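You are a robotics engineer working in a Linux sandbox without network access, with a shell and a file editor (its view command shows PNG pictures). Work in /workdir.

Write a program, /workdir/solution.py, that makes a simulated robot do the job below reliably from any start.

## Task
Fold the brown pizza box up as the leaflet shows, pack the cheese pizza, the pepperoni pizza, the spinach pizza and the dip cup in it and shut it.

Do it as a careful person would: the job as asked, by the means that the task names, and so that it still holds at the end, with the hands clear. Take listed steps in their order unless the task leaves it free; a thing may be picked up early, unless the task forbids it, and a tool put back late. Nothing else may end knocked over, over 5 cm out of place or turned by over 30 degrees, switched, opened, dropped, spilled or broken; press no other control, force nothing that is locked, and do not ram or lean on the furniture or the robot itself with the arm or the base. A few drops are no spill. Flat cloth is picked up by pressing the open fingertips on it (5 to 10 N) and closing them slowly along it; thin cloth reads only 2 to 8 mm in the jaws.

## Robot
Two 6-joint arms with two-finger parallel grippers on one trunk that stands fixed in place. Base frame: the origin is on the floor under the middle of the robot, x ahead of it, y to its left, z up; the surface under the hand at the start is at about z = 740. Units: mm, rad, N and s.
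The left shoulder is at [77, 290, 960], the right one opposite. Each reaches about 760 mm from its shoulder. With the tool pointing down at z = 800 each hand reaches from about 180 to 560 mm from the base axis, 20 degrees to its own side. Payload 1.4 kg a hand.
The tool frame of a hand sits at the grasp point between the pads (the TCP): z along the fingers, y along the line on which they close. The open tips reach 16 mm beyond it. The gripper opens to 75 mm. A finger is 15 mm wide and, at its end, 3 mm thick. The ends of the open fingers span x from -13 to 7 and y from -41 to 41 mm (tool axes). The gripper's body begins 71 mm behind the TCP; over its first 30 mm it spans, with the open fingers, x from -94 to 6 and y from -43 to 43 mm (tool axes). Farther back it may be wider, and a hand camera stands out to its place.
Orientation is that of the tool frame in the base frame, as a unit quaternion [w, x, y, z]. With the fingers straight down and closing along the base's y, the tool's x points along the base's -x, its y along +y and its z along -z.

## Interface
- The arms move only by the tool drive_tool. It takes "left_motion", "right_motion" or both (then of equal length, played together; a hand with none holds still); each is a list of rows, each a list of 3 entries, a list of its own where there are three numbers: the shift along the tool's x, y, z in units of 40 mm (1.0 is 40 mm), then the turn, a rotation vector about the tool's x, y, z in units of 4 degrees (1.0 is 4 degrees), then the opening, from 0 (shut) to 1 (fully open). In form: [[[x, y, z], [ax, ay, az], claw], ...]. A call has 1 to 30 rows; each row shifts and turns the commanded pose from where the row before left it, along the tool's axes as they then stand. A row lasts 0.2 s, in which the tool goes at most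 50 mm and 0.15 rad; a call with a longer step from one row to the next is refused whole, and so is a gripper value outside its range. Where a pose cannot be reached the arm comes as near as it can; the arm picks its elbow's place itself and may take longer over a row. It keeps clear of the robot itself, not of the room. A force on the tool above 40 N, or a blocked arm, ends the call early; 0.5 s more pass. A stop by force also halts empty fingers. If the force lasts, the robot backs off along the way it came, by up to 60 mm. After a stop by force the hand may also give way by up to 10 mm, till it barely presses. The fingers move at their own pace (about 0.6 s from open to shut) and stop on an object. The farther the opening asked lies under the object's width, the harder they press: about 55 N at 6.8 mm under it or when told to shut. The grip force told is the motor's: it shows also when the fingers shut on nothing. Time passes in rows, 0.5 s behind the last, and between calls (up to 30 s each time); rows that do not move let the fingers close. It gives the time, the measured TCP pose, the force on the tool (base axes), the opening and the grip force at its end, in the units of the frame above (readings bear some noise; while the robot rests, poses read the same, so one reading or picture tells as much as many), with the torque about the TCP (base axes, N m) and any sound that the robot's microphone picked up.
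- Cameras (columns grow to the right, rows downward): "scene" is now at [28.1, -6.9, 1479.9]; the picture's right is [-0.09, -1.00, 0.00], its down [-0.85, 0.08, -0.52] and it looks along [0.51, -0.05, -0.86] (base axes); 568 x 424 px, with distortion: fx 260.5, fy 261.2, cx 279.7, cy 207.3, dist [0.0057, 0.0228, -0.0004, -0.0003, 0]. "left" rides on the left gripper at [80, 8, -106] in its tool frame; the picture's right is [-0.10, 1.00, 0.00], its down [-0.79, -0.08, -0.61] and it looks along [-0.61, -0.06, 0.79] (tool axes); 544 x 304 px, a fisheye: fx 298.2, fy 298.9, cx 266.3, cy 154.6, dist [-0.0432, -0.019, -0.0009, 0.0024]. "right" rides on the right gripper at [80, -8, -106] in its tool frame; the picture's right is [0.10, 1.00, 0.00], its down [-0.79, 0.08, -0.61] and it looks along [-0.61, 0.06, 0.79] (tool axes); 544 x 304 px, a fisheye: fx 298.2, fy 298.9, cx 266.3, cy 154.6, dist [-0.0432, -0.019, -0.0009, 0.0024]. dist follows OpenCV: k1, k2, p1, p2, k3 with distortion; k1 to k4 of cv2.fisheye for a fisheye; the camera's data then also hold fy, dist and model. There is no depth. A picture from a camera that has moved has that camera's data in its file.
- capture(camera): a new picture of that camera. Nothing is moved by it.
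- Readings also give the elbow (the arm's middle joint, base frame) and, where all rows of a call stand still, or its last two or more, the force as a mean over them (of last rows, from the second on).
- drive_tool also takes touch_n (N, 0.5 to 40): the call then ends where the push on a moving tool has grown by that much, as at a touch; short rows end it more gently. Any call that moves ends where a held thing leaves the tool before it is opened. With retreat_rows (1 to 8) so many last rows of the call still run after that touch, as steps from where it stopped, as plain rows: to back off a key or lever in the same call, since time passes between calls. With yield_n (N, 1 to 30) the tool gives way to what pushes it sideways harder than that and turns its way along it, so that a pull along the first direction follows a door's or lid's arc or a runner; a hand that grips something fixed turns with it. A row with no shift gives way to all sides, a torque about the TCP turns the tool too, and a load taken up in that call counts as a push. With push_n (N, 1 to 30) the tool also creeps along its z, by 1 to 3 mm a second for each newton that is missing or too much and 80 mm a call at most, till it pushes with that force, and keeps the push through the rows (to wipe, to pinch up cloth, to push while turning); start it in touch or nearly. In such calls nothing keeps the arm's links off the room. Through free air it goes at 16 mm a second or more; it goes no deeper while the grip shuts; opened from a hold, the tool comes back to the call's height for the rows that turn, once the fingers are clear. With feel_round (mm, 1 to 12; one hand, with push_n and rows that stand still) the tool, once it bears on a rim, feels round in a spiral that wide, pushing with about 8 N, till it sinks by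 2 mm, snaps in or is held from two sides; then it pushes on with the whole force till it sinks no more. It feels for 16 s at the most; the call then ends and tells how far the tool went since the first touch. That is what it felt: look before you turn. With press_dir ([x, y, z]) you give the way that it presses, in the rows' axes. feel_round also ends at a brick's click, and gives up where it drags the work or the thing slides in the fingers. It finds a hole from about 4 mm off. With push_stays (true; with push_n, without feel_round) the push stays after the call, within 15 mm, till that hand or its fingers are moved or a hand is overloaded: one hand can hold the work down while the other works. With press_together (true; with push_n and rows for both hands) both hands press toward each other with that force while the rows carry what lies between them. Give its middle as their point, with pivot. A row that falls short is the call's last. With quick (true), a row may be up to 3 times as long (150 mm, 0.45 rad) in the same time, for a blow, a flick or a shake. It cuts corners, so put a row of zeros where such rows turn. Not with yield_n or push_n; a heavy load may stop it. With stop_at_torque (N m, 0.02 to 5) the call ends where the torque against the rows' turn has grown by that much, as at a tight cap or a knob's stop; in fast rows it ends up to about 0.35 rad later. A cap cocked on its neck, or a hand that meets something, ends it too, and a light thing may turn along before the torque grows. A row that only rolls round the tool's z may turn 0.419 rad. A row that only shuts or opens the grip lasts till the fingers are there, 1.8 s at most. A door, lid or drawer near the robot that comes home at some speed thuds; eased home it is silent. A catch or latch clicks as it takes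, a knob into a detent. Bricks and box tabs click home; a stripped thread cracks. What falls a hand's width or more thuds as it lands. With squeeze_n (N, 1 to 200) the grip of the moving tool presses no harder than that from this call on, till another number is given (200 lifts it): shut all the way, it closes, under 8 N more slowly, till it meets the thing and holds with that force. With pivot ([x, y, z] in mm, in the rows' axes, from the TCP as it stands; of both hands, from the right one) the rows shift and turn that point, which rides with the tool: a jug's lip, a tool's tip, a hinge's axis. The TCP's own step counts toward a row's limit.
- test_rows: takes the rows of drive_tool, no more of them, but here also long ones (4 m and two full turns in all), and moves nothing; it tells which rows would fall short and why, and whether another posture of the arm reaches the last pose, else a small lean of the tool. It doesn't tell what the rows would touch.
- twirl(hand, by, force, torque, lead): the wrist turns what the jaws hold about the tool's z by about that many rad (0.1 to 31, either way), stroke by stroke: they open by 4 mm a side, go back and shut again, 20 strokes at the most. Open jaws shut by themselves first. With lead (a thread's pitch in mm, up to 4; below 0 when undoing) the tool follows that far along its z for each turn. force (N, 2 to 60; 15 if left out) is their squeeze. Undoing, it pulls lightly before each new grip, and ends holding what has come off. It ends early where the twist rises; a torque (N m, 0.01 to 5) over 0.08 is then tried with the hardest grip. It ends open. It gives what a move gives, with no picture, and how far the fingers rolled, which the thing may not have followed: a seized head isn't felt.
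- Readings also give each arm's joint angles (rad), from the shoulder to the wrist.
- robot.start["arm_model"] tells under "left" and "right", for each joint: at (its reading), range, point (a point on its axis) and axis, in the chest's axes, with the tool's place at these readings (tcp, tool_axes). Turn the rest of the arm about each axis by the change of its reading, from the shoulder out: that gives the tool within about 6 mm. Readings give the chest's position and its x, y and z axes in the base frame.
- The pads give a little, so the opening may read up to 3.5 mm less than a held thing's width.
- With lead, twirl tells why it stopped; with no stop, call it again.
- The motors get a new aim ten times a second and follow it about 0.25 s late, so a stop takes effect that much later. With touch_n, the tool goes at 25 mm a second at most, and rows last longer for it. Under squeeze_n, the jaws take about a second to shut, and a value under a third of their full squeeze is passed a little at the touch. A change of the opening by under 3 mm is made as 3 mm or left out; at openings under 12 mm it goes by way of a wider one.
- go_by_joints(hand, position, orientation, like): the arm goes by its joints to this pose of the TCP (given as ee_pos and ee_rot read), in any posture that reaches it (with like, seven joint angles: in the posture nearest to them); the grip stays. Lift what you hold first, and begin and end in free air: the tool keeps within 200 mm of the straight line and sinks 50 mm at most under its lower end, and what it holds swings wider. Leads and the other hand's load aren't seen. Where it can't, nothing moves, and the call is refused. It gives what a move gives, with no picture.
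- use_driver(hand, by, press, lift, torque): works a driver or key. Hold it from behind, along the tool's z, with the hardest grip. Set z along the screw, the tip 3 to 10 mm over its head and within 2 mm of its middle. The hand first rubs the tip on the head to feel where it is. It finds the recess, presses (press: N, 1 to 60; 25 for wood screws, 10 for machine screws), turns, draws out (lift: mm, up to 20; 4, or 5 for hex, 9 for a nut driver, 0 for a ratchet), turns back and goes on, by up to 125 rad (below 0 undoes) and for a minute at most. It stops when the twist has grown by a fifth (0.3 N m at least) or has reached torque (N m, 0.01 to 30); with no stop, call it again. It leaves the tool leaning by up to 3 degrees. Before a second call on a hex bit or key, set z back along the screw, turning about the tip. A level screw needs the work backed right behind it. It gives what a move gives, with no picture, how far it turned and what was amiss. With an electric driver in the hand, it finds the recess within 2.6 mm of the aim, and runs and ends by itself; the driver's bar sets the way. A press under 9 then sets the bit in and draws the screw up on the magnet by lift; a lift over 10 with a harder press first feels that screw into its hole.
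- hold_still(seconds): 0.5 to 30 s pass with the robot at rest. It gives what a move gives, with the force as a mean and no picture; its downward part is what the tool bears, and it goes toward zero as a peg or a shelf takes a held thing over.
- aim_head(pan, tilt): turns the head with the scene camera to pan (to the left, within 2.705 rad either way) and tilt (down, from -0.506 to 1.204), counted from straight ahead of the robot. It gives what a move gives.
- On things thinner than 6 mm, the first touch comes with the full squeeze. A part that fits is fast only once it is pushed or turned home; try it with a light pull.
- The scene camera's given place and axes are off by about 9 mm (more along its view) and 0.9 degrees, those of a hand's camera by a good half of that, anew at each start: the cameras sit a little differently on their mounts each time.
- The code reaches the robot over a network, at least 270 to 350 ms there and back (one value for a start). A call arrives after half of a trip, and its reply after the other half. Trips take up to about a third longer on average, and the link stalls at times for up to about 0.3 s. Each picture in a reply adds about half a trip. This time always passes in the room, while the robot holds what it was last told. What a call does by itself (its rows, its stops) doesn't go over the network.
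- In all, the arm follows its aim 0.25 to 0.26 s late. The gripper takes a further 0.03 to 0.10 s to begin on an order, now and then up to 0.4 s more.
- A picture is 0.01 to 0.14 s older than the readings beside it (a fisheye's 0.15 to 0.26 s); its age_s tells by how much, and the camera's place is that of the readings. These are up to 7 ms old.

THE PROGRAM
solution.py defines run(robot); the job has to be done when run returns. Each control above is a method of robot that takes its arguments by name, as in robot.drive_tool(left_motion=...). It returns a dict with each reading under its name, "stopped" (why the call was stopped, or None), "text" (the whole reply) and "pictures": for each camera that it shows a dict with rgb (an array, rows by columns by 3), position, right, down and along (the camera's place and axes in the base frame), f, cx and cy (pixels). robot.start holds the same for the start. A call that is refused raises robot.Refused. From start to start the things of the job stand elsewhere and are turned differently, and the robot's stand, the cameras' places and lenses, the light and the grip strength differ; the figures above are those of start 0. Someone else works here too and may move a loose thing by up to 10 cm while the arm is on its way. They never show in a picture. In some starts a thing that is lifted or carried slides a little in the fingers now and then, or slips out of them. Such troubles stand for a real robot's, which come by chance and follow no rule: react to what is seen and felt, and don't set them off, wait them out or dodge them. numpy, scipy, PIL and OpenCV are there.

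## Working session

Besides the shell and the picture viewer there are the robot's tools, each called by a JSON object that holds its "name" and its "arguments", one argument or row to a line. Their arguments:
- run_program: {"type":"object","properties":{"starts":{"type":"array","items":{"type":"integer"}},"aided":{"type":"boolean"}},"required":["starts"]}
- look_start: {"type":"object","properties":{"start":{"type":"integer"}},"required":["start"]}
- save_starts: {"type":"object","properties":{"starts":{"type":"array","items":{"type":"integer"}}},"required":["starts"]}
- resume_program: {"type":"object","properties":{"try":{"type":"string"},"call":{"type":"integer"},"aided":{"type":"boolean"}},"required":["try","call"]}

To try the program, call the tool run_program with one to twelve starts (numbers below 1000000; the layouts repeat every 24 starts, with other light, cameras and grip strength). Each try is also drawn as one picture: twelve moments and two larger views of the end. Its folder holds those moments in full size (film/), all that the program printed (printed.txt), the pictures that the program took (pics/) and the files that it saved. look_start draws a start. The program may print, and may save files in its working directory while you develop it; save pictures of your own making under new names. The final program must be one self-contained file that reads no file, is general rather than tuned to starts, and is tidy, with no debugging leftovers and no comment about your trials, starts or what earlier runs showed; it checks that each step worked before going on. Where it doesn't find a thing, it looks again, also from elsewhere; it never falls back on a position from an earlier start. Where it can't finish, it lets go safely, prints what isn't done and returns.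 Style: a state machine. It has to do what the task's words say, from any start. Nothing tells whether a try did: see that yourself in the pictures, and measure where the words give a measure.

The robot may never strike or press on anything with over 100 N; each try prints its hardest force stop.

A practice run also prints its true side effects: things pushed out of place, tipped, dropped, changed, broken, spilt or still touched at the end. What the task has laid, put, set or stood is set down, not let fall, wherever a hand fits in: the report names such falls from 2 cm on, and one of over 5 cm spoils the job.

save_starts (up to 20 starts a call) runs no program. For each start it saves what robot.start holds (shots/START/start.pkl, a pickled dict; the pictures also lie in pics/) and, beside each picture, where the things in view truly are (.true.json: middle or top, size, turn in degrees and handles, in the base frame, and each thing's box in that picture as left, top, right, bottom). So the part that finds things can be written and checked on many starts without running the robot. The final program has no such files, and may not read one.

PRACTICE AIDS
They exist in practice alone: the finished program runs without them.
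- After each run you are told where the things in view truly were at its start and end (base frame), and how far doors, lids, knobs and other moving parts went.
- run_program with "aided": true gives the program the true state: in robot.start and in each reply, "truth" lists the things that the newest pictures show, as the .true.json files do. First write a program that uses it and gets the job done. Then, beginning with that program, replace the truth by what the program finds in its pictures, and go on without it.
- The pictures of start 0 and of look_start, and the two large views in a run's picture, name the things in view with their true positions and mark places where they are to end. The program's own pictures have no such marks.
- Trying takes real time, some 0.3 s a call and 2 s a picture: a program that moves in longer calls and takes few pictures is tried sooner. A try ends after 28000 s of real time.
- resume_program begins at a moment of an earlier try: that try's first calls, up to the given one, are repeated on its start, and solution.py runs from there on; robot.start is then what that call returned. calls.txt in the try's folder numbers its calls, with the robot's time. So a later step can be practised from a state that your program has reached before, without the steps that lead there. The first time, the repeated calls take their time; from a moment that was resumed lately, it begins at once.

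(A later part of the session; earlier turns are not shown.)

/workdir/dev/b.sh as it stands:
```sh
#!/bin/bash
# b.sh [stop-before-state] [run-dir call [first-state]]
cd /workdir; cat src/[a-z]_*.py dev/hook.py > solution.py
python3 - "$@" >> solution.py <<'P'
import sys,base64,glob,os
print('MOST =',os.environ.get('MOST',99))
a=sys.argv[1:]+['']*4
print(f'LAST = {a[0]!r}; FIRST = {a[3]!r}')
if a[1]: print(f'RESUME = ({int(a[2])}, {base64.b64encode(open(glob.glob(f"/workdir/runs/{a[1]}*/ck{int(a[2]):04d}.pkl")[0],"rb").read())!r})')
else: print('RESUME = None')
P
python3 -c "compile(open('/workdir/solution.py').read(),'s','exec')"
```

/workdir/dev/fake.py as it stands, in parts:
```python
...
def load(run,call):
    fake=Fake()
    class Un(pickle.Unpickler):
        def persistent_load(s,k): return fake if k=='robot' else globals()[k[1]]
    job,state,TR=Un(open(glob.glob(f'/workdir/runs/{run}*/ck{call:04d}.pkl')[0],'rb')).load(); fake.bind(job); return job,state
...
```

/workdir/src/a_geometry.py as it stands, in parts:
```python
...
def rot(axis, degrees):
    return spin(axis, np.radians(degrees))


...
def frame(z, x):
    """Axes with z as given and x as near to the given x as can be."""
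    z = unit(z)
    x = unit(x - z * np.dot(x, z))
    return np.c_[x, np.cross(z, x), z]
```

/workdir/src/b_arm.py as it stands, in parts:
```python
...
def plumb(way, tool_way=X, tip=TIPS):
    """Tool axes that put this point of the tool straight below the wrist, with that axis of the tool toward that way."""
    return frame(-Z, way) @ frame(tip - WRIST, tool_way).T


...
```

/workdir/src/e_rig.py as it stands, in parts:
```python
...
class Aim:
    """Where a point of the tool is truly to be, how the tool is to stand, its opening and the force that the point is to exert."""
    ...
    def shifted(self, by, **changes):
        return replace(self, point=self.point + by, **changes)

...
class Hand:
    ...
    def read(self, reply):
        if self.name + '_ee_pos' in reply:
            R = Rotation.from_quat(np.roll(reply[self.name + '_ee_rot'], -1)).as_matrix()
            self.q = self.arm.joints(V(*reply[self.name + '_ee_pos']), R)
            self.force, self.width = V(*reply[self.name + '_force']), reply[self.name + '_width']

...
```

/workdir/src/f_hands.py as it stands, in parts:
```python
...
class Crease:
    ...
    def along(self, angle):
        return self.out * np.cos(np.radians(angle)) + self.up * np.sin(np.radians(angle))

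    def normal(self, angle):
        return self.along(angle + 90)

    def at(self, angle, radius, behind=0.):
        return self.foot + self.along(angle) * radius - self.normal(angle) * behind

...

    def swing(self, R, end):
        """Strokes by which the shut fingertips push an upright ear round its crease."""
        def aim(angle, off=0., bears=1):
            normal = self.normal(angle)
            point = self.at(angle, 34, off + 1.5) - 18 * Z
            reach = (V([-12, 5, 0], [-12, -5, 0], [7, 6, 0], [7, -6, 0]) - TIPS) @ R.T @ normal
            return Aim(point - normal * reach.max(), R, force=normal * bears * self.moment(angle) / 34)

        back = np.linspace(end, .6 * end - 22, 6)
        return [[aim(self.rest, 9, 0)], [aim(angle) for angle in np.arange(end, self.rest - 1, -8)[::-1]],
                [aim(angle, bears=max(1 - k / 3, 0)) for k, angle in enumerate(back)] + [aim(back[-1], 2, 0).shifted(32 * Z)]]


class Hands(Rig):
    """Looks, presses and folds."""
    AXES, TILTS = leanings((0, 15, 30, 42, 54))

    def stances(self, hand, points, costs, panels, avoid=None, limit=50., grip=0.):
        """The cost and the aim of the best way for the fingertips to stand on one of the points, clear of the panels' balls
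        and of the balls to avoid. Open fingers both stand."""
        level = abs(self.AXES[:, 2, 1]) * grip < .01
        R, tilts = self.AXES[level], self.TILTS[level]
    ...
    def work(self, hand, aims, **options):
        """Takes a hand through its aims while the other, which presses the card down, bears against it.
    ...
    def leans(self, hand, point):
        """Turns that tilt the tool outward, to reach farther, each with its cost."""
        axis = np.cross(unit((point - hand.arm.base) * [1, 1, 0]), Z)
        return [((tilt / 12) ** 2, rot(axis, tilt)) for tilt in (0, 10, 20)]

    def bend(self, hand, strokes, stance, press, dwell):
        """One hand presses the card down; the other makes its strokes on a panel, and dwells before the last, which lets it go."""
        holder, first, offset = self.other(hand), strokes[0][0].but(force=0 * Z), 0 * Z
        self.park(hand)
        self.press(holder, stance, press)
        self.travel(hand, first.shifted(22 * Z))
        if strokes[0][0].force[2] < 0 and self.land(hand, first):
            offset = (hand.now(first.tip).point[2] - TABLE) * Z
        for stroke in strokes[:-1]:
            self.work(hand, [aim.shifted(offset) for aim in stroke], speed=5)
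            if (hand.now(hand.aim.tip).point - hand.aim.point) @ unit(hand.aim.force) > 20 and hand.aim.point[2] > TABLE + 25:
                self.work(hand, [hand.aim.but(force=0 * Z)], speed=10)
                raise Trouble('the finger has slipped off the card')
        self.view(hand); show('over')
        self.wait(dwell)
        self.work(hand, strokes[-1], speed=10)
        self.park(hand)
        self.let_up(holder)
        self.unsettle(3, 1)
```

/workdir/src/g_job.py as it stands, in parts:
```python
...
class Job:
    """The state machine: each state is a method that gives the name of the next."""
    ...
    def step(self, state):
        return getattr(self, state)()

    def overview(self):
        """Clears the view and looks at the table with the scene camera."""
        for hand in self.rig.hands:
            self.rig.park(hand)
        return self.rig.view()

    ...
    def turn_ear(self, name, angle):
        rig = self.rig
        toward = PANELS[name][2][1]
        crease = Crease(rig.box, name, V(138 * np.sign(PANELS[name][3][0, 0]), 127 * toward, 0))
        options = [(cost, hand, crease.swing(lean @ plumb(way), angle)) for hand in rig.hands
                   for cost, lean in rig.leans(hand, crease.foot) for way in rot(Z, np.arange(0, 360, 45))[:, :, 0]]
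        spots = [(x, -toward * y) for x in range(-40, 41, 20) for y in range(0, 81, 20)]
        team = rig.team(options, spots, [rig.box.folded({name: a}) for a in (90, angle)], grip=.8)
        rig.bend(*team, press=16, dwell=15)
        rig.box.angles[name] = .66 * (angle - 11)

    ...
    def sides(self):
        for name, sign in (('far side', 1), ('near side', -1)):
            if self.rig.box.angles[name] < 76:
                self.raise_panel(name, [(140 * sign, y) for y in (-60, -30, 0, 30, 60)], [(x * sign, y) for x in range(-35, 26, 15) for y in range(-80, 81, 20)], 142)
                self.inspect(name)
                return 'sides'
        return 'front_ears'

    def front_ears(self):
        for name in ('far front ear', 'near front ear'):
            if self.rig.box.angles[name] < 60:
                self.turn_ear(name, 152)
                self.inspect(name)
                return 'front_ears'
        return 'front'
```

{"name": "resume_program", "arguments": {
  "try": "031_start4",
  "call": 96,
  "aided": true
}}

```text
start 4: the program ran to its end; ended at 630 s after 136 calls; force stops 0; side effects: none; picture: runs/038_start4/film.png
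truly, at the start (base frame, mm): brown pizza box middle [466.0, -72.0, 741.0], turned 5.0 degrees; cheese pizza middle [469.0, 381.0, 760.0], turned -53.0 degrees; brown pizza box inside top [466.0, -70.0, 743.0], turned 5.0 degrees; pepperoni pizza middle [594.0, -483.0, 760.0], turned 113.0 degrees; spinach pizza middle [548.0, 441.0, 760.0], turned 27.0 degrees; dip cup middle [498.0, -454.0, 762.0], turned 73.0 degrees; brown pizza box left front ear middle [362.0, -204.0, 741.0], turned to -0.0 degrees (shut 90.0, open 0.0); brown pizza box left side middle [351.0, -82.0, 741.0], turned to 0.0 degrees (shut 90.0, open 0.0); brown pizza box front wall middle [477.0, -192.0, 741.0], turned to -0.0 degrees (shut 90.0, open 0.0); brown pizza box wall top middle [479.0, -219.0, 741.0], turned to -0.0 degrees (shut 90.0, open 0.0); brown pizza box inner wall middle [482.0, -246.0, 741.0], turned to 0.0 degrees (shut 90.0, open 0.0); brown pizza box left back ear middle [340.0, 37.0, 741.0], turned to 0.0 degrees (shut 90.0, open 0.0); brown pizza box right front ear middle [592.0, -183.0, 741.0], turned to -0.0 degrees (shut 90.0, open 0.0); brown pizza box back wall middle [454.0, 49.0, 741.0], turned to -0.0 degrees (shut 90.0, open 0.0); brown pizza box right side middle [581.0, -61.0, 741.0], turned to 0.0 degrees (shut 90.0, open 0.0); brown pizza box lid flap middle [433.0, 274.0, 741.0], turned to 0.0 degrees (shut 90.0, open 0.0)
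truly, at the end (base frame, mm): brown pizza box middle [398.0, -86.0, 742.0], turned 1.0 degrees; cheese pizza middle [469.0, 381.0, 760.0], turned -53.0 degrees; brown pizza box inside top [398.0, -85.0, 743.0], turned 1.0 degrees; pepperoni pizza middle [594.0, -483.0, 760.0], turned 113.0 degrees; spinach pizza middle [548.0, 441.0, 760.0], turned 27.0 degrees; dip cup middle [498.0, -454.0, 762.0], turned 73.0 degrees; serving board middle [508.0, 411.0, 746.0], turned -53.0 degrees; serving board middle [546.0, -468.0, 746.0], turned 73.0 degrees; brown pizza box lid flap middle [390.0, 261.0, 742.0], turned to 0.0 degrees (shut 90.0, open 0.0); brown pizza box inner wall middle [402.0, -261.0, 742.0], turned to 1.1 degrees (shut 90.0, open 0.0); brown pizza box left front ear middle [302.0, -210.0, 765.0], turned to -13.3 degrees (shut 90.0, open 0.0); brown pizza box wall top middle [402.0, -234.0, 742.0], turned to 0.6 degrees (shut 90.0, open 0.0); brown pizza box front wall middle [401.0, -207.0, 741.0], turned to -0.0 degrees (shut 90.0, open 0.0); brown pizza box right front ear middle [493.0, -206.0, 766.0], turned to 1.2 degrees (shut 90.0, open 0.0); brown pizza box left lid wing middle [287.0, 151.0, 742.0], turned to 0.1 degrees (shut 90.0, open 0.0)
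truly, parts that move: brown pizza box left front ear turns from 90 (shut) to 0 (open) degrees: -0 at the start, -27.9 to -0 on the way, -13.3 at the end; brown pizza box left side turns from 90 (shut) to 0 (open) degrees: 0 at the start, 0 to 146.6 on the way, 87.3 at the end; brown pizza box front wall turns from 90 (shut) to 0 (open) degrees: -0 at the start, -0 to -0 on the way, -0 at the end; brown pizza box wall top turns from 90 (shut) to 0 (open) degrees: -0 at the start, -0 to 1 on the way, 0.6 at the end; brown pizza box inner wall turns from 90 (shut) to 0 (open) degrees: 0 at the start, 0 to 1.2 on the way, 1.1 at the end; brown pizza box left back ear turns from 90 (shut) to 0 (open) degrees: 0 at the start, -27.9 to 0 on the way, -13.3 at the end; brown pizza box right front ear turns from 90 (shut) to 0 (open) degrees: -0 at the start, -30.9 to 2.1 on the way, 1.2 at the end; brown pizza box back wall turns from 90 (shut) to 0 (open) degrees: -0 at the start, -0 to -0 on the way, -0 at the end
-23, 'far side': 145, 'far back ear': -23}
#125 rest TRUE [399. -87.   2.] 0 {'far side': 88, 'far back ear': -15}
#129 rest TRUE [399. -87.   2.] 0 {'far front ear': -15, 'far side': 88, 'far back ear': -15}
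#131 == next sides t=286.7
#131 team 3.0 left [-148.   -60.    -6.5] [0.21, -0.47, -0.86] holder [ 35. -60.   3.] [-0.17, 0.42, -0.89]
#145 over TRUE [399. -87.   2.] 0 {'near front ear': -19, 'near side': 143, 'near back ear': -19, 'far front ear': -15, 'far side': 88, 'far back ear': -15}
#152 rest TRUE [399. -87.   2.] 0 {'near front ear': -13, 'near side': 87, 'near back ear': -13, 'far front ear': -15, 'far side': 88, 'far back ear': -15}
#156 rest TRUE [399. -87.   2.] 0 {'near front ear': -13, 'near side': 87, 'near back ear': -13, 'far front ear': -15, 'far side': 88, 'far back ear': -15}
#158 == next sides t=386.1
#158 == next front_ears t=386.1
#158 team 1.1 right [ 122.4 -120.4   28.9] [0.25, -0.0, -0.97] holder [20. 80.  3.] [0.25, -0.0, -0.97]
#171 over TRUE [399. -86.   2.] 0 {'near side': 87, 'near back ear': -13, 'far front ear': 2, 'far side': 107, 'far back ear': -15}
#178 rest TRUE [399. -86.   2.] 0 {'near front ear': -13, 'near side': 87, 'near back ear': -13, 'far side': 88, 'far back ear': -15}
#182 rest TRUE [399. -86.   2.] 0 {'near front ear': -13, 'near side': 87, 'near back ear': -13, 'far front ear': 2, 'far side': 88, 'far back ear': -15}
#184 == next front_ears t=468.9
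#184 team 1.1 right [ 111.9 -127.6   29.3] [0.25, -0.0, -0.97] holder [20. 80.  3.] [0.25, -0.0, -0.97]
#195 over TRUE [398. -86.   1.] 0 {'near side': 87, 'near back ear': -13, 'far front ear': 2, 'far side': 107, 'far back ear': -15}
#202 rest TRUE [398. -86.   1.] 0 {'near front ear': -13, 'near side': 87, 'near back ear': -13, 'far side': 88, 'far back ear': -15}
#206 rest TRUE [398. -86.   1.] 0 {'near front ear': -13, 'near side': 87, 'near back ear': -13, 'far front ear': 2, 'far side': 88, 'far back ear': -15}
#208 == next front_ears t=549.0
#208 team 1.1 right [ 111.7 -127.7   29.3] [0.25, -0.0, -0.97] holder [20. 80.  3.] [0.25, -0.0, -0.97]
#219 over TRUE [398. -86.   1.] 0 {'near side': 87, 'near back ear': -13, 'far side': 108, 'far back ear': -15}
#226 rest TRUE [398. -86.   1.] 0 {'near front ear': -13, 'near side': 87, 'near back ear': -13, 'far side': 88, 'far back ear': -15}
#230 rest TRUE [398. -86.   1.] 0 {'near front ear': -13, 'near side': 87, 'near back ear': -13, 'far side': 88, 'far back ear': -15}
#232 == next front_ears t=629.1
```

```bash
cd /workdir; cat $(ls -d runs/*/ | tail -1)detail.txt | grep " bend " | cut -c1-170
```

```text
#110 bend r aim [147.9 -58.8  -1.6] off [-1.2 -2.   0.1] f [ 0.  0. -7.] load [-0.4  0.8 -8.5] F [6.  0.5 9.6] w 74.8
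#110 bend l aim [-35.8 -80.1  -0.7] off [-2.7  1.8 -1.5] f [  0.   0. -22.] load [  2.8  -0.8 -24.5] F [-3.1  1.2 24. ] w 0.0
#111 bend r aim [139.9 -58.8  -1.6] off [-6.7 -3.3 -3. ] f [-15.   -1.8  -7. ] load [-14.3  -1.4  -5. ] F [14.   0.2  9.9] w 75.0
#111 bend l aim [-35.8 -80.1  -0.7] off [1.  2.  0.5] f [  9.    1.1 -22. ] load [  9.8   0.1 -22.7] F [-11.    1.5  23.9] w 0.0
#112 bend r aim [133.4 -58.8  22.6] off [ 0.3 -2.7 -7.4] f [-14.4  -1.8   0. ] load [-15.2  -2.5   8.2] F [16.8  0.4 -4.3] w 75.0
#112 bend l aim [-35.8 -80.1  -0.7] off [0.9 2.2 0.3] f [  8.7   1.1 -22. ] load [  9.4   0.  -22.6] F [-11.7   2.5  24.7] w 0.0
#113 bend r aim [147.2 -58.8  21.1] off [ 0.8 -0.9  2.2] f [0. 0. 0.] load [-0.3  0.5 -1. ] F [-8.7 -0.8  0.2] w 75.0
#113 bend l aim [-35.8 -80.1  -0.7] off [-2.8  2.4 -2. ] f [  0.   0. -22.] load [  2.6  -0.7 -24.4] F [-3.2  0.1 23.8] w 0.0
#114 bend r aim [148.2 -58.8  -1.6] off [-5.7 -3.6  0. ] f [ 0.  0. -7.] load [ 1.   1.2 -8.7] F [-7.6 -1.   7.2] w 74.8
#114 bend l aim [-35.8 -80.1  -0.7] off [-2.5  1.7 -1.6] f [  0.   0. -22.] load [  2.8  -0.8 -24.7] F [-3.4  1.6 23.4] w 0.0
#115 bend r aim [139.3 -58.8  -1.6] off [-1.5 -1.6 -0.8] f [-7.1 -0.9 -7. ] load [-7.8 -0.6 -6.4] F [9.  0.5 8.7] w 75.0
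#115 bend l aim [-35.8 -80.1  -0.7] off [-1.1  2.  -0.9] f [  4.3   0.5 -22. ] load [  6.1  -0.3 -23.7] F [-5.4  0.3 24.1] w 0.0
#116 bend r aim [121.2 -58.9  28.1] off [ 7.9 -1.2 -2.4] f [-5.9 -0.8  3.3] load [-7.8 -0.5  5.4] F [13.8  0.3 -4.5] w 75.0
#116 bend l aim [-35.8 -80.1  -0.7] off [-1.4  2.7 -1.5] f [  3.6   0.5 -22. ] load [  5.6  -0.4 -23.9] F [-6.6 -0.5 24.3] w 0.0
#117 bend r aim [ 63.5 -58.9  23.5] off [-7.8 -5.7 -1.8] f [ -8.   -1.7 -10.2] load [ -7.    0.7 -13.7] F [ 5.6 -1.4 12.5] w 34.2
#117 bend l aim [-35.8 -80.1  -0.7] off [-0.2  1.5 -0.1] f [  4.8   1.  -22. ] load [  6.1   0.4 -23.3] F [-8.1  1.5 23.2] w 0.0
#120 bend r aim [115.2 -58.9  59.2] off [-0.2 -2.  -1.9] f [0. 0. 0.] load [-0.5  0.2  2.4] F [-2.7  0.2 -1.6] w 63.9
#120 bend l aim [-35.8 -80.1  -0.7] off [-2.4  2.1 -1.7] f [  0.   0. -22.] load [  2.4  -0.6 -24.3] F [-3.2  1.8 23.9] w 0.0
#141 bend l aim [-147.9  -60.    -6.5] off [-0.4  0.2  1.7] f [0. 0. 0.] load [ 0.8 -2.3 -4.6] F [-0.5 -0.5  2.7] w 75.0
#141 bend r aim [ 34.9 -59.9  -0.2] off [-2.2 -2.1 -0.2] f [  0.   0. -22.] load [ -0.2   0.3 -21.3] F [-0.  -0.2 21.8] w 0.0
#142 bend l aim [-139.9  -60.    -6.5] off [ 5.9 -2.3  4.8] f [7. 0. 5.] load [ 6.2 -2.6 -2.2] F [-8.3  7.2  1. ] w 75.0
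#142 bend r aim [ 34.9 -59.9  -0.2] off [-6.2 -2.7 -1.5] f [ -4.2  -0.  -22. ] load [ -3.7   0.4 -20.9] F [ 3.7  0.3 22.7] w 0.0
#143 bend l aim [-125.1  -60.    27.6] off [-1.2 -2.2 -2.5] f [6.3 0.  4. ] load [ 5.8  2.4 10.2] F [-6.  -0.6 -6.1] w 75.0
#143 bend r aim [ 34.9 -59.9  -0.2] off [-4.5 -2.2 -0.5] f [ -3.8  -0.  -22. ] load [ -3.4   0.5 -21.7] F [ 1.2 -1.1 22.2] w 0.0
#144 bend l aim [-63.6 -60.   25.2] off [8.8 0.8 2.9] f [  8.    0.  -10.2] load [  6.   -1.5 -13.2] F [-5.5  2.2 13.3] w 33.7
#144 bend r aim [ 34.9 -59.9  -0.2] off [-6.7 -2.6 -1.3] f [ -4.8  -0.  -22. ] load [ -4.1   0.3 -20.6] F [ 5.7 -0.1 22. ] w 0.0
#147 bend l aim [-115.2  -60.    59.2] off [ 0.5 -2.3 -2.7] f [0. 0. 0.] load [-0.7  2.3  5.9] F [ 0.7 -0.3 -3.5] w 63.2
#147 bend r aim [ 34.9 -59.9  -0.2] off [-2.  -1.8 -0.6] f [  0.   0. -22.] load [ -0.1   0.5 -22.2] F [-2.3 -0.9 22.2] w 0.0
#168 bend r aim [ 122.2 -120.3   28.9] off [-1.5  0.6  4.1] f [0. 0. 0.] load [ 1.4  0.1 -7. ] F [ 0.2 -0.3  2. ] w 0.0
#168 bend l aim [20.  79.9  1.9] off [-2.3 -0.7 -0.3] f [  0.   0. -16.] load [  0.6   0.3 -16.4] F [ 0.7 -1.8 16.1] w 60.0
#170 bend r aim [ 66.8 -68.4  30.9] off [17.8  5.5  6.3] f [ 3.1  1.6 -0.1] load [-0.5  0.7 -4.3] F [-2.7 -2.   2.6] w 0.0
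#170 bend l aim [20.  79.9  1.9] off [-4.7 -2.7 -0.5] f [ -1.8  -1.  -16. ] load [ -0.5  -0.1 -16.6] F [-0.9  2.1 16.3] w 59.8
#173 bend r aim [  65.8 -116.7   63. ] off [-0.5 -0.1 -2.2] f [0. 0. 0.] load [-0.7 -0.3  4.5] F [-0.6  0.8 -2.8] w 0.0
#173 bend l aim [20.  79.9  1.9] off [-2.8 -0.4 -0.6] f [  0.   0. -16.] load [  0.6   0.4 -15.9] F [ 1.  -2.9 17.9] w 59.8
#193 bend r aim [ 111.8 -127.5   29.3] off [-1.   1.1  3.7] f [0. 0. 0.] load [ 1.6  0.  -6.7] F [-1.1 -0.4  2.6] w 0.0
#193 bend l aim [20.  79.9  1.2] off [-2.2 -0.1 -0.3] f [  0.   0. -16.] load [  0.7   0.1 -16.6] F [ 1.6 -0.9 19. ] w 60.0
#194 bend r aim [ 66.7 -68.4  30.9] off [17.7  6.1  5.8] f [ 3.1  1.6 -0.1] load [-0.3  0.6 -3.8] F [-3.  -2.2  1.4] w 0.0
#194 bend l aim [20.  79.9  1.2] off [-3.6 -1.6 -0.4] f [ -1.8  -1.  -16. ] load [ -0.7  -0.6 -16.6] F [-0.6  0.8 18.4] w 59.8
#197 bend r aim [  65.8 -116.8   62.9] off [ 1.3  0.4 -2. ] f [0. 0. 0.] load [-0.4 -0.2  4. ] F [ 0.4  0.8 -2.9] w 0.0
#197 bend l aim [20.  79.9  1.2] off [-2.5 -0.1 -0.6] f [  0.   0. -16.] load [  0.6   0.2 -16. ] F [ 1.2 -1.  20.3] w 59.8
#217 bend r aim [ 111.7 -127.7   29.3] off [-1.7  0.3  3. ] f [0. 0. 0.] load [ 1.2  0.1 -5.7] F [-0.5 -0.8  1.5] w 0.0
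#217 bend l aim [20. 80.  1.] off [-2.3  0.7 -0.3] f [  0.   0. -16.] load [  0.6  -0.2 -16.1] F [-1.1 -0.3 19.2] w 59.8
#218 bend r aim [ 66.7 -68.5  30.9] off [18.4  6.2  6.3] f [ 3.1  1.6 -0.1] load [-0.6  0.6 -4.4] F [-4.9 -3.1  1.8] w 0.0
#218 bend l aim [20. 80.  1.] off [-4.6 -1.4 -0.5] f [ -1.8  -1.  -16. ] load [ -0.6  -0.4 -16.5] F [ 3.1 -1.5 20.3] w 59.8
#221 bend r aim [  65.8 -116.7   62.9] off [ 0.2 -0.1 -2.7] f [0. 0. 0.] load [-0.5 -0.2  5.3] F [ 0.1  0.5 -3.6] w 0.0
#221 bend l aim [20. 80.  1.] off [-2.9  0.4 -0.5] f [  0.   0. -16.] load [  0.7   0.  -16.2] F [ 1.7 -2.  19.7] w 59.8
```

```bash
cd /workdir; python3 - <<'P'
s=open('/workdir/src/f_hands.py').read()
a=s.index("    def swing("); b=s.index("class Hands(")
s=s[:a]+'''    def roll(self, sign, lean, end, rest):
        """Strokes by which a hand pinches an upright ear from above and rolls it round its crease."""
        down = np.cross(self.out, self.up) * -np.sign(np.cross(self.out, self.up)[2])

        def aim(angle, grip=0.):
            return Aim(self.at(angle, 38) + 19 * down, rot(self.normal(angle), lean) @ frame(down, sign * self.along(angle)), grip)

        return [[aim(self.rest, .45)], [aim(self.rest)], [aim(angle) for angle in np.linspace(self.rest, end, 20)[1:]],
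                [aim(angle) for angle in np.linspace(end, rest, 8)] + [aim(rest, .3), aim(rest, .3).shifted(-35 * down)]]


'''+s[b:]
s=s.replace("self.work(hand, [aim.shifted(offset) for aim in stroke], speed=5)","self.work(hand, [aim.shifted(offset) for aim in stroke], speed=5, squeeze_n=25)")
open('/workdir/src/f_hands.py','w').write(s)
s=open('/workdir/src/g_job.py').read()
s=s.replace("""[(cost, hand, crease.swing(lean @ plumb(way), angle)) for hand in rig.hands
                   for cost, lean in rig.leans(hand, crease.foot) for way in rot(Z, np.arange(0, 360, 45))[:, :, 0]]""","""[((lean / 20) ** 2, hand, crease.roll(sign, lean, angle, .66 * (angle - 11))) for hand in rig.hands
                   for lean in (0, -12, 12, -24, 24) for sign in (1, -1)]""").replace("81, 20)], 142)","81, 20)], 135)").replace("self.turn_ear(name, 152)","self.turn_ear(name, 150)")
open('/workdir/src/g_job.py','w').write(s)
P
cat > /tmp/t.py <<'E'
exec(open('/workdir/dev/fake.py').read())
job,state=load('038',158)
def insp(s,name): s.overview()
Job.inspect=insp
t=time.time()
while state!='front': state=job.step(state); print(state,job.rig.robot.t,job.rig.robot.n,time.time()-t)
for n in ('far back ear','near back ear'): job.turn_ear(n,150)
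E
python3 /tmp/t.py;  MOST=3 dev/b.sh front 038 158
```

```text
team 2.1 right [ 102.3 -129.7   28.6] [-0.04, -0.0, -1.0] holder [ 0. 80.  3.] [0.34, -0.34, -0.87]
front_ears 64.39999999999999 17 0.7868819236755371
team 4.8 right [-101.5 -130.    28.6] [0.09, 0.21, -0.97] holder [-40.  80.   3.] [-0.33, -0.33, -0.88]
front_ears 128.2 34 1.8732261657714844
front 128.2 34 1.8732454776763916
team 3.6 left [102.3 129.7  28.6] [-0.04, -0.0, -1.0] holder [ 20. -80.   3.] [-0.01, 0.0, -1.0]
Traceback (most recent call last):
  File "/tmp/t.py", line 7, in <module>
    for n in ('far back ear','near back ear'): job.turn_ear(n,150)
                                               ~~~~~~~~~~~~^^^^^^^
  File "<string>", line 77, in turn_ear
  File "<string>", line 233, in team
Trouble: the two hands find no room
```

```bash
cd /workdir; ls; wc -l src/*.py dev/*; cat dev/b.sh; cat dev/hook.py
```

```text
dev
pics
runs
shots
solution.py
src
start0
    59 src/a_geometry.py
    99 src/b_arm.py
   117 src/c_box.py
   194 src/d_vision.py
   292 src/e_rig.py
   261 src/f_hands.py
   105 src/g_job.py
   152 dev/D.npy
    12 dev/b.sh
    20 dev/base.py
   118 dev/bot.py
   134 dev/box.py
    33 dev/cam.py
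    11 dev/crop.py
    25 dev/e1.py
    17 dev/e10.py
    18 dev/e11.py
    23 dev/e2.py
    24 dev/e3.py
    23 dev/e4.py
    22 dev/e5.py
    27 dev/e6.py
    21 dev/e7.py
    25 dev/e8.py
    28 dev/e9.py
    36 dev/fake.py
    44 dev/fitguard.py
    38 dev/fitpair.py
    12 dev/fitpair2.py
    25 dev/fitpair3.py
    25 dev/fitpair4.py
     8 dev/fitpair5.py
    71 dev/hook.py
    46 dev/kin.py
     4 dev/last.sh
    43 dev/lib0.py
     2 dev/mk.sh
     1 dev/model.py
    16 dev/mont.py
    22 dev/off.py
  2253 total
#!/bin/bash
# b.sh [stop-before-state] [run-dir call [first-state]]
cd /workdir; cat src/[a-z]_*.py dev/hook.py > solution.py
python3 - "$@" >> solution.py <<'P'
import sys,base64,glob,os
print('MOST =',os.environ.get('MOST',99))
a=sys.argv[1:]+['']*4
print(f'LAST = {a[0]!r}; FIRST = {a[3]!r}')
if a[1]: print(f'RESUME = ({int(a[2])}, {base64.b64encode(open(glob.glob(f"/workdir/runs/{a[1]}*/ck{int(a[2]):04d}.pkl")[0],"rb").read())!r})')
else: print('RESUME = None')
P
python3 -c "compile(open('/workdir/solution.py').read(),'s','exec')"


# ---- development only
import pickle, base64, sys, traceback
np.set_printoptions(precision=1, suppress=True, linewidth=200)
TRUE = {}
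def true_name(n, side):
    n = n[16:].replace('lid wing', 'wing').replace('lid flap', 'flap')
    for a, b in (('left ', 'near '), ('right ', 'far '))  if side > 0 else (('left ', 'far '), ('right ', 'near ')):
        if n.startswith(a): return b + n[len(a):]
    return n
class Spy:
    def __init__(s, robot, n): s.r = robot; s.start = robot.start; s.n = n; s.Refused = robot.Refused; s.last = robot.start; s.take(robot.start); s.log = open('detail.txt', 'a')
    def take(s, r):
        for t in r.get('truth', []): TRUE[t['name']] = dict(t, call=s.n)
    def __getattr__(s, name):
        def call(**kw):
            r = getattr(s.r, name)(**kw); s.n += 1; s.take(r); s.last = r; s.clock = r.get('clock', getattr(s, '_c', 0)); s._c = s.clock
            return r
        if name.startswith('_'): raise AttributeError(name)
        return call
def true_angles(job, fresh=True):
    return {true_name(n, job.rig.box.lid_side): t['now'] for n, t in TRUE.items() if 'now' in t and (not fresh or t['call'] == job.rig.robot.n)}
def true_pose(job):
    t = TRUE['brown pizza box']; return V(*t['centre'][:2], t['yaw'] if job.rig.box.lid_side > 0 else t['yaw'] % 360 - 180)
JOB = None
def say(*a): print(f'#{JOB.rig.robot.n}', *a)
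def tell(hand, tag=''):
    b = JOB.rig.box; now = hand.now(hand.aim.tip)
    say(tag, hand.name[0], 'tip', (now.point - b.centre) @ b.axes, 'off', (now.point - hand.aim.point) @ b.axes, 'load', hand.load() @ b.axes, 'F', hand.force, 'w', hand.width)
def show(tag=''):
    if TRUE: say(tag, 'TRUE', true_pose(JOB), TRUE['brown pizza box']['tilt'], {k: round(v) for k, v in true_angles(JOB).items() if abs(v) > 1.5})
_view = Rig.view
def view_hook(self, hand=None):
    v = _view(self, hand)
    if JOB.rig.box is not None:
        pickle.dump(dict(p=v.p, R=v.R, depends=v.depends, noise=v.noise, doubt=self.doubt, box=self.box.__dict__, true=true_angles(JOB, False) if TRUE else None, fresh=true_angles(JOB) if TRUE else None,
                         pose=true_pose(JOB) if TRUE else None, rgb=v.rgb, f=v.f, c=v.c, dist=v.dist, fisheye=v.fisheye), open(f'view{self.robot.n:04d}.pkl', 'wb'))
    return v
Rig.view = view_hook
_fit = Rig.fit
def fit_hook(self, view, *a, **k):
    ok = _fit(self, view, *a, **k); b = self.box
    say('fit', 'hand' if view.fisheye else 'scene', f'{view.share:.2f}', V(*b.centre[:2], b.yaw), 'err', V(*b.centre[:2], b.yaw) - true_pose(JOB) if 'brown pizza box' in TRUE else '')
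    return ok
Rig.fit = fit_hook
_follow = Rig.follow
def follow_hook(self, plans, *a, **k):
    try: _follow(self, plans, *a, **k)
    finally:
        who = sys._getframe(1); who = who.f_back if who.f_code.co_name in ('move', 'work') else who
        for hand in plans:
            b = self.box; now = hand.now(hand.aim.tip)
            print(f'#{self.robot.n}', who.f_code.co_name, hand.name[0], 'aim', (hand.aim.point - b.centre) @ b.axes, 'off', (now.point - hand.aim.point) @ b.axes, 'f', hand.aim.force @ b.axes, 'load', hand.load() @ b.axes, 'F', hand.force @ b.axes, 'w', hand.width, *[l for l in self.robot.last['text'].split('\n') if 'sound' in l or 'click' in l], file=self.robot.log, flush=True)
Rig.follow = follow_hook
class Pk(pickle.Pickler):
    def persistent_id(s, o): return 'robot' if isinstance(o, Spy) else ('cls', o.__name__) if isinstance(o, type) and globals().get(o.__name__) is o and o.__name__ != 'Rotation' else None
def run(robot):
    global JOB
    import io
    if RESUME:
        class Un(pickle.Unpickler):
            def persistent_load(s, k): return spy if k == 'robot' else globals()[k[1]]
        spy = Spy(robot, RESUME[0]); JOB, state, old = Un(io.BytesIO(base64.b64decode(RESUME[1]))).load(); TRUE.update({k: v for k, v in old.items() if k not in TRUE}); state = FIRST or state
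    else:
        spy = Spy(robot, 0); JOB = Job(spy); state = 'survey'
    count = 0
    while state and state != LAST and (count := count + 1) <= MOST:
        try: state = JOB.step(state)
        except Exception: traceback.print_exc(limit=-3, file=sys.stdout); return
        Pk(open(f'ck{spy.n:04d}.pkl', 'wb')).dump((JOB, state, TRUE)); say(f'== next {state} t={spy.clock}')
```

```bash
cd /workdir; cat src/a_geometry.py src/b_arm.py src/c_box.py
```

```text
"""Folds the brown pizza box up, packs three pizzas and the dip cup in it and shuts it. Units: mm, N, degrees unless named rad."""
import itertools
from dataclasses import dataclass, field, replace

import cv2
import numpy as np
from scipy.spatial.distance import cdist
from scipy.spatial.transform import Rotation

X, Y, Z = np.eye(3)
HANDS = ('left', 'right')
TABLE = 740.


class Trouble(Exception):
    """A step did not go as it should."""


def V(*values):
    return np.array(values, float)


def norm(v):
    return np.linalg.norm(v, axis=-1)


def unit(v):
    v = np.asarray(v, float)
    return v / (norm(v)[..., None] + 1e-12)


def spin(axis, rad):
    """Rotation matrices about one axis, for an angle or an array of angles."""
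    k = np.cross(np.eye(3), unit(axis))
    rad = np.asarray(rad, float)[..., None, None]
    return np.eye(3) + np.sin(rad) * k + (1 - np.cos(rad)) * (k @ k)


def rot(axis, degrees):
    return spin(axis, np.radians(degrees))


def rotvec(R):
    return Rotation.from_matrix(R).as_rotvec()


def rotmat(w):
    return Rotation.from_rotvec(w).as_matrix()


def apply(R, v):
    return (R @ np.asarray(v, float)[..., None])[..., 0]


def frame(z, x):
    """Axes with z as given and x as near to the given x as can be."""
    z = unit(z)
    x = unit(x - z * np.dot(x, z))
    return np.c_[x, np.cross(z, x), z]


# ---------------------------------------------------------------- the arms' geometry

WRIST = V(-44, 0, -166)                          # where the last two joint axes meet, in tool axes
TIPS = V(2, 0, 16)                               # the end of the shut fingers
STIFFNESS = V(290, 400, 260, 20, 18, 8)          # of the joints, N m / rad
LOWEST = np.radians([-150, -88, 22, -88, -88, -118])
HIGHEST = np.radians([150, 118, 175, 88, 88, 118])


class Arm:
    """Closed-form kinematics of one arm. Joints: swing, shoulder, elbow, wrist pitch, wrist tilt, roll (rad); all take arrays."""
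    UPPER, FORE, DROP, BEND = 264., 252.2, 74., np.radians(13.77)

    def __init__(self, side):
        self.side = side
        self.base = V(60, 300 * side, 960)

    def links(self, q):
        """Axes of the upper arm, forearm, wrist link and tool, and the places of shoulder, elbow, wrist pitch, wrist and TCP."""
        q = np.moveaxis(np.asarray(q, float), -1, 0)
        swing = spin(Z, q[0])
        upper, fore, drop = (swing @ spin(Y, a) for a in (q[1], q[1] + q[2] - self.BEND, q[1] + q[2] + q[3]))
        tool = drop @ spin(X, q[4]) @ spin(Z, q[5])
        shoulder = self.base + 20 * swing[..., 0]
        elbow = shoulder + self.UPPER * upper[..., 2]
        pitch = elbow + self.FORE * fore[..., 2]
        wrist = pitch + self.DROP * drop[..., 2]
        return (upper, fore, drop, tool), (shoulder, elbow, pitch, wrist, wrist - tool @ WRIST)

    def pose(self, q):
        axes, places = self.links(q)
        return places[4], axes[3]

    def joints(self, p, R):
        """Joint angles for a pose of the TCP; NaN where it is too far."""
        w = p + R @ WRIST - self.base
        swing = np.arctan2(w[..., 1], w[..., 0])
        M = spin(Z, -swing) @ R
        pitch = np.arctan2(M[..., 0, 2], M[..., 2, 2]) % (2 * np.pi)
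        out, up = np.hypot(w[..., 0], w[..., 1]) - 20 - self.DROP * np.sin(pitch), w[..., 2] - self.DROP * np.cos(pitch)
        c = (out ** 2 + up ** 2 - self.UPPER ** 2 - self.FORE ** 2) / (2 * self.UPPER * self.FORE)
        bend = np.arccos(np.where(abs(c) <= 1, c, np.nan))
        shoulder = np.arctan2(out, up) - np.arctan2(self.FORE * np.sin(bend), self.UPPER + self.FORE * np.cos(bend))
        elbow = bend + self.BEND
        return np.stack([swing, shoulder, elbow, pitch - shoulder - elbow, -np.arcsin(np.clip(M[..., 1, 2], -1, 1)),
                         np.arctan2(M[..., 1, 0], M[..., 1, 1])], -1)

    def jacobian(self, q, point):
        """How a point of the tool moves (mm) and how the tool turns (rad) for each rad of each joint."""
        (upper, _, drop, tool), (shoulder, elbow, pitch, wrist, _) = self.links(q)
        axes = np.array([Z, upper[:, 1], upper[:, 1], upper[:, 1], drop[:, 0], tool[:, 2]])
        return np.r_[np.cross(axes, point - np.array([self.base, shoulder, elbow, pitch, wrist, wrist])).T, axes.T]

    def balls(self, q, grip, table):
        """Centres and radii of the balls in a table like GUARD."""
        (_, fore, drop, tool), (_, _, pitch, wrist, tcp) = self.links(q)
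        link = np.tile(table[:, 0].astype(int), 2)
        half = table[:, 1:4] + np.outer(table[:, 5] * grip, Y)
        axes, origins = np.stack([tool, drop, fore], -3), np.stack([tcp, wrist, pitch], -2)
        return origins[..., link, :] + apply(axes[..., link, :, :], np.r_[half, half * [1, -1, 1]]), np.tile(table[:, 4], 2)


# Pairs of balls, left and right of a link (0 tool, 1 wrist link, 2 forearm): link, x, y, z, radius, more y with open fingers.
# GUARD is what the robot keeps clear of itself, HULL what must not touch the room; HULL leaves out the fingers' ENDS.
GUARD = V([0, -16, 3, 5, 6, 37], [0, -9, 21, -21, 4, 37], [0, 1, 28, -61, 4, 37], [0, -87, 22, -58, 11, 36], [0, -94, 19, -83, 6, 5],
          [0, -20, 41, -96, 4, 0], [0, -46, 0, -156, 31, 2], [0, 89, 0, -131, 8, 0], [0, 86, 7, -108, 5, 0], [0, 28, 10, -117, 2, 0],
          [1, -74, 7, 7, 25, 0], [1, -12, 5, -34, 35, 0], [1, 16, 18, -4, 12, 0], [1, -71, 4, -21, 28, 0],
          [2, 1, 6, 4, 43, 0], [2, 21, 17, -4, 26, 0], [2, 12, 6, -46, 23, 0], [2, -18, 0, -41, 40, 0], [2, -28, 0, -104, 34, 0],
          [2, -33, 7, -150, 33, 0], [2, -47, 36, -210, 53, 0], [2, -3, 30, -252, 49, 0])
HULL = V([0, -20, 4, -12, 3, 37], [0, 0, 4, -12, 6, 37], [0, -10, 9, -30, 6, 37], [0, -45, 8, -42, 5, 37], [0, 0, 18, -50, 7, 37],
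         [0, -40, 18, -60, 7, 37], [0, -88, 12, -66, 7, 28], [0, -85, 35, -82, 10, 0], [0, -44, 35, -82, 10, 0], [0, -3, 35, -82, 10, 0],
         [0, -44, 10, -120, 28, 0], [0, 80, 12, -108, 24, 0], [0, 40, 10, -108, 14, 0], *GUARD[10:19])
ENDS = V([0, 0, 2, 11, 6, 37], [0, -10, 2, 4, 6, 37])


def gap(a, b):
    """The least gap between the balls a (with any leading axes) and all of the balls b."""
    distances = cdist(a[0].reshape(-1, 3), b[0].reshape(-1, 3)) - np.broadcast_to(b[1], b[0].shape[:-1]).ravel()
    return (distances.min(1).reshape(a[0].shape[:-1]) - a[1]).min(-1)


def body_gap(balls):
    """The least gap to the plate that carries the arms and to their mounts."""
    (x, y, z), radii = np.moveaxis(balls[0], -1, 0), balls[1]
    plate = np.hypot(np.maximum(x - 164, 0), np.maximum(abs(z - 831) - 37, 0))
    mounts = np.hypot(np.maximum(np.hypot(x - 60, abs(y) - 300) - 69, 0), np.maximum(abs(z - 930) - 60, 0))
    return (np.minimum(plate, mounts) - radii).min(-1)


def plumb(way, tool_way=X, tip=TIPS):
    """Tool axes that put this point of the tool straight below the wrist, with that axis of the tool toward that way."""
    return frame(-Z, way) @ frame(tip - WRIST, tool_way).T


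def slack(q):
    """Degrees left to the nearest joint limit; very negative out of reach."""
    return np.nan_to_num(np.degrees(np.minimum(q - LOWEST, HIGHEST - q).min(-1)), nan=-999)


# ---------------------------------------------------------------- the box

CARD = 3.


def mirrored(half):
    return half + [(-x, y) for x, y in half[::-1]]


def blank():
    """The panels: parent, a point of the crease, the way out from it, outline. Flat, from the base's middle, y toward the lid."""
    panels = {'base': (None, (0, 0), (0, 1), mirrored([(91.5, -96.6), (91.5, 96.6)])),
              'front wall': ('base', (0, -96.6), (0, -1), mirrored([(93, -144.5), (93, -96.6)])),
              'wall top': ('front wall', (0, -144.5), (0, -1), mirrored([(89, -151.5), (89, -144.5)])),
              'inner wall': ('wall top', (0, -151.5), (0, -1), mirrored([(86.4, -195.7), (89, -151.5)])),
              'back wall': ('base', (0, 96.6), (0, 1), mirrored([(92, 96.6), (92, 144.4)])),
              'lid': ('back wall', (0, 144.4), (0, 1), mirrored([(87, 144.4), (87, 327.7)])),
              'flap': ('lid', (0, 327.7), (0, 1), mirrored([(82.5, 327.7), (70.7, 367)]))}
    for end, sign in (('near ', -1), ('far ', 1)):
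        for name, parent, at, out, outline in (
                ('side', 'base', (91.5, 0), (1, 0), [(91.5, -93), (140, -93), (140, 93), (91.5, 93)]),
                ('front ear', end + 'side', (0, -93), (0, -1), [(94.5, -151.7), (128, -151.7), (138, -131), (138, -93), (94.5, -93)]),
                ('back ear', end + 'side', (0, 93), (0, 1), [(94.5, 93), (138, 93), (138, 130), (128, 148), (94.5, 148)]),
                ('tab', 'inner wall', (0, -195.7), (0, -1), [(34, -198.7), (66, -198.7), (68, -195.7), (32, -195.7)]),
                ('wing', 'lid', (87, 0), (1, 0), [(87, 150), (97, 152), (108, 161), (119, 177), (127.7, 198), (127.7, 304.5), (87, 321.3)])):
            panels[end + name] = (parent, (sign * at[0], at[1]), (sign * out[0], out[1]), [(sign * x, y) for x, y in outline[::sign]])
    return {name: (parent, V(*at, 0), V(*out, 0), V(*outline)) for name, (parent, at, out, outline) in panels.items()}


PANELS = blank()
NAMES = list(PANELS)


def within(name, flat):
    """Which of the flat points lie on that panel."""
    corners = PANELS[name][3]
    sides = np.roll(corners, -1, 0) - corners
    return ((flat[:, None, 1] - corners[:, 1]) * sides[:, 0] - (flat[:, None, 0] - corners[:, 0]) * sides[:, 1] > 0).all(1)


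def borders(pitch=4.):
    """Points along the panels' borders: panel, place, direction, outward normal, and whether it is a cut edge."""
    rows = []
    for i, name in enumerate(NAMES):
        corners = PANELS[name][3]
        for a, b in zip(corners, np.roll(corners, -1, 0)):
            t, n = unit(b - a), int(norm(b - a) / pitch)
            rows += [(i, *(a + (b - a) * (k + .5) / n), 0, *t, 0, t[1], -t[0], 0) for k in range(n)]
    rows = np.array(rows)
    cut = ~np.any([within(name, rows[:, 1:4] + .3 * rows[:, 7:]) for name in NAMES], 0)
    return rows[:, 0].astype(int), rows[:, 1:4], rows[:, 4:7], rows[:, 7:], cut


class Box:
    """Where the box's base lies and how far each crease is folded. Its x points away from the robot, its y to the lid."""
    OWNER, POINT, ALONG, OUT, CUT = borders()

    def __init__(self, x, y, yaw, lid_side, angles=None):
        self.centre, self.yaw, self.lid_side = V(x, y, TABLE), yaw, lid_side
        self.angles = dict(angles or dict.fromkeys(NAMES, 0.))

    def moved(self, x, y, yaw):
        return Box(x, y, yaw, self.lid_side, self.angles)

    def folded(self, angles):
        return Box(*self.centre[:2], self.yaw, self.lid_side, {**self.angles, **angles})

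    @property
    def axes(self):
        return rot(Z, self.yaw) * [1, self.lid_side, 1]

    def at(self, x, y, z=0.):
        return self.centre + self.axes @ V(x, y, z)

    def frames(self):
        """For each panel the axes and origin that take it from the flat blank to its place."""
        frames = {None: (self.axes, self.centre + Z * CARD / 2)}
        for name, (parent, at, out, _) in PANELS.items():
            (R, origin), fold = frames[parent], rot(np.cross(out, Z), self.angles[name])
            frames[name] = (R @ fold, origin + R @ (at - fold @ at))
        return [frames[name] for name in NAMES]

    def place(self, name, flat):
        """Where a point of a panel is; flat z counts from the card's middle toward the box's inside."""
        R, origin = self.frames()[NAMES.index(name)]
        return origin + R @ flat

    def ways(self, name):
        """A panel's way out from its crease, and its normal toward the box's inside."""
        R = self.frames()[NAMES.index(name)][0]
        return R @ PANELS[name][2], R[:, 2]

    def rim(self):
        """The border points in place, with their direction, outward normal and their panel's normal."""
        R, origin = (np.array(part)[self.OWNER] for part in zip(*self.frames()))
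        return apply(R, self.POINT) + origin, apply(R, self.ALONG), apply(R, self.OUT), R[:, :, 2]

    def balls(self):
        """Small balls all over the panels that stand up."""
        points = [self.rim()[0][::2]]
        for (R, origin), (*_, corners) in zip(self.frames(), PANELS.values()):
            grid = np.stack(np.meshgrid(*(np.arange(a + 12, b, 24) for a, b in zip(corners.min(0), corners.max(0)))), -1)
            points.append(origin + grid.reshape(-1, 2) @ R[:, :2].T)
        points = np.concatenate(points)
        return np.r_[[self.centre], points[points[:, 2] > TABLE + 5]], 2.

    def hits(self, eye, points):
        """For each point and panel, the share of the way from the eye to the point at which that ray meets the panel."""
        share = np.full((len(points), len(NAMES)), np.inf)
        for i, (R, origin) in enumerate(self.frames()):
            start, ray = (eye - origin) @ R, (points - eye) @ R
            k = -start[2] / np.where(abs(ray[:, 2]) < 1e-6, 1e-6, ray[:, 2])
            met = within(NAMES[i], start + ray * k[:, None]) & (k > 0)
            share[met, i] = k[met]
        return share
```

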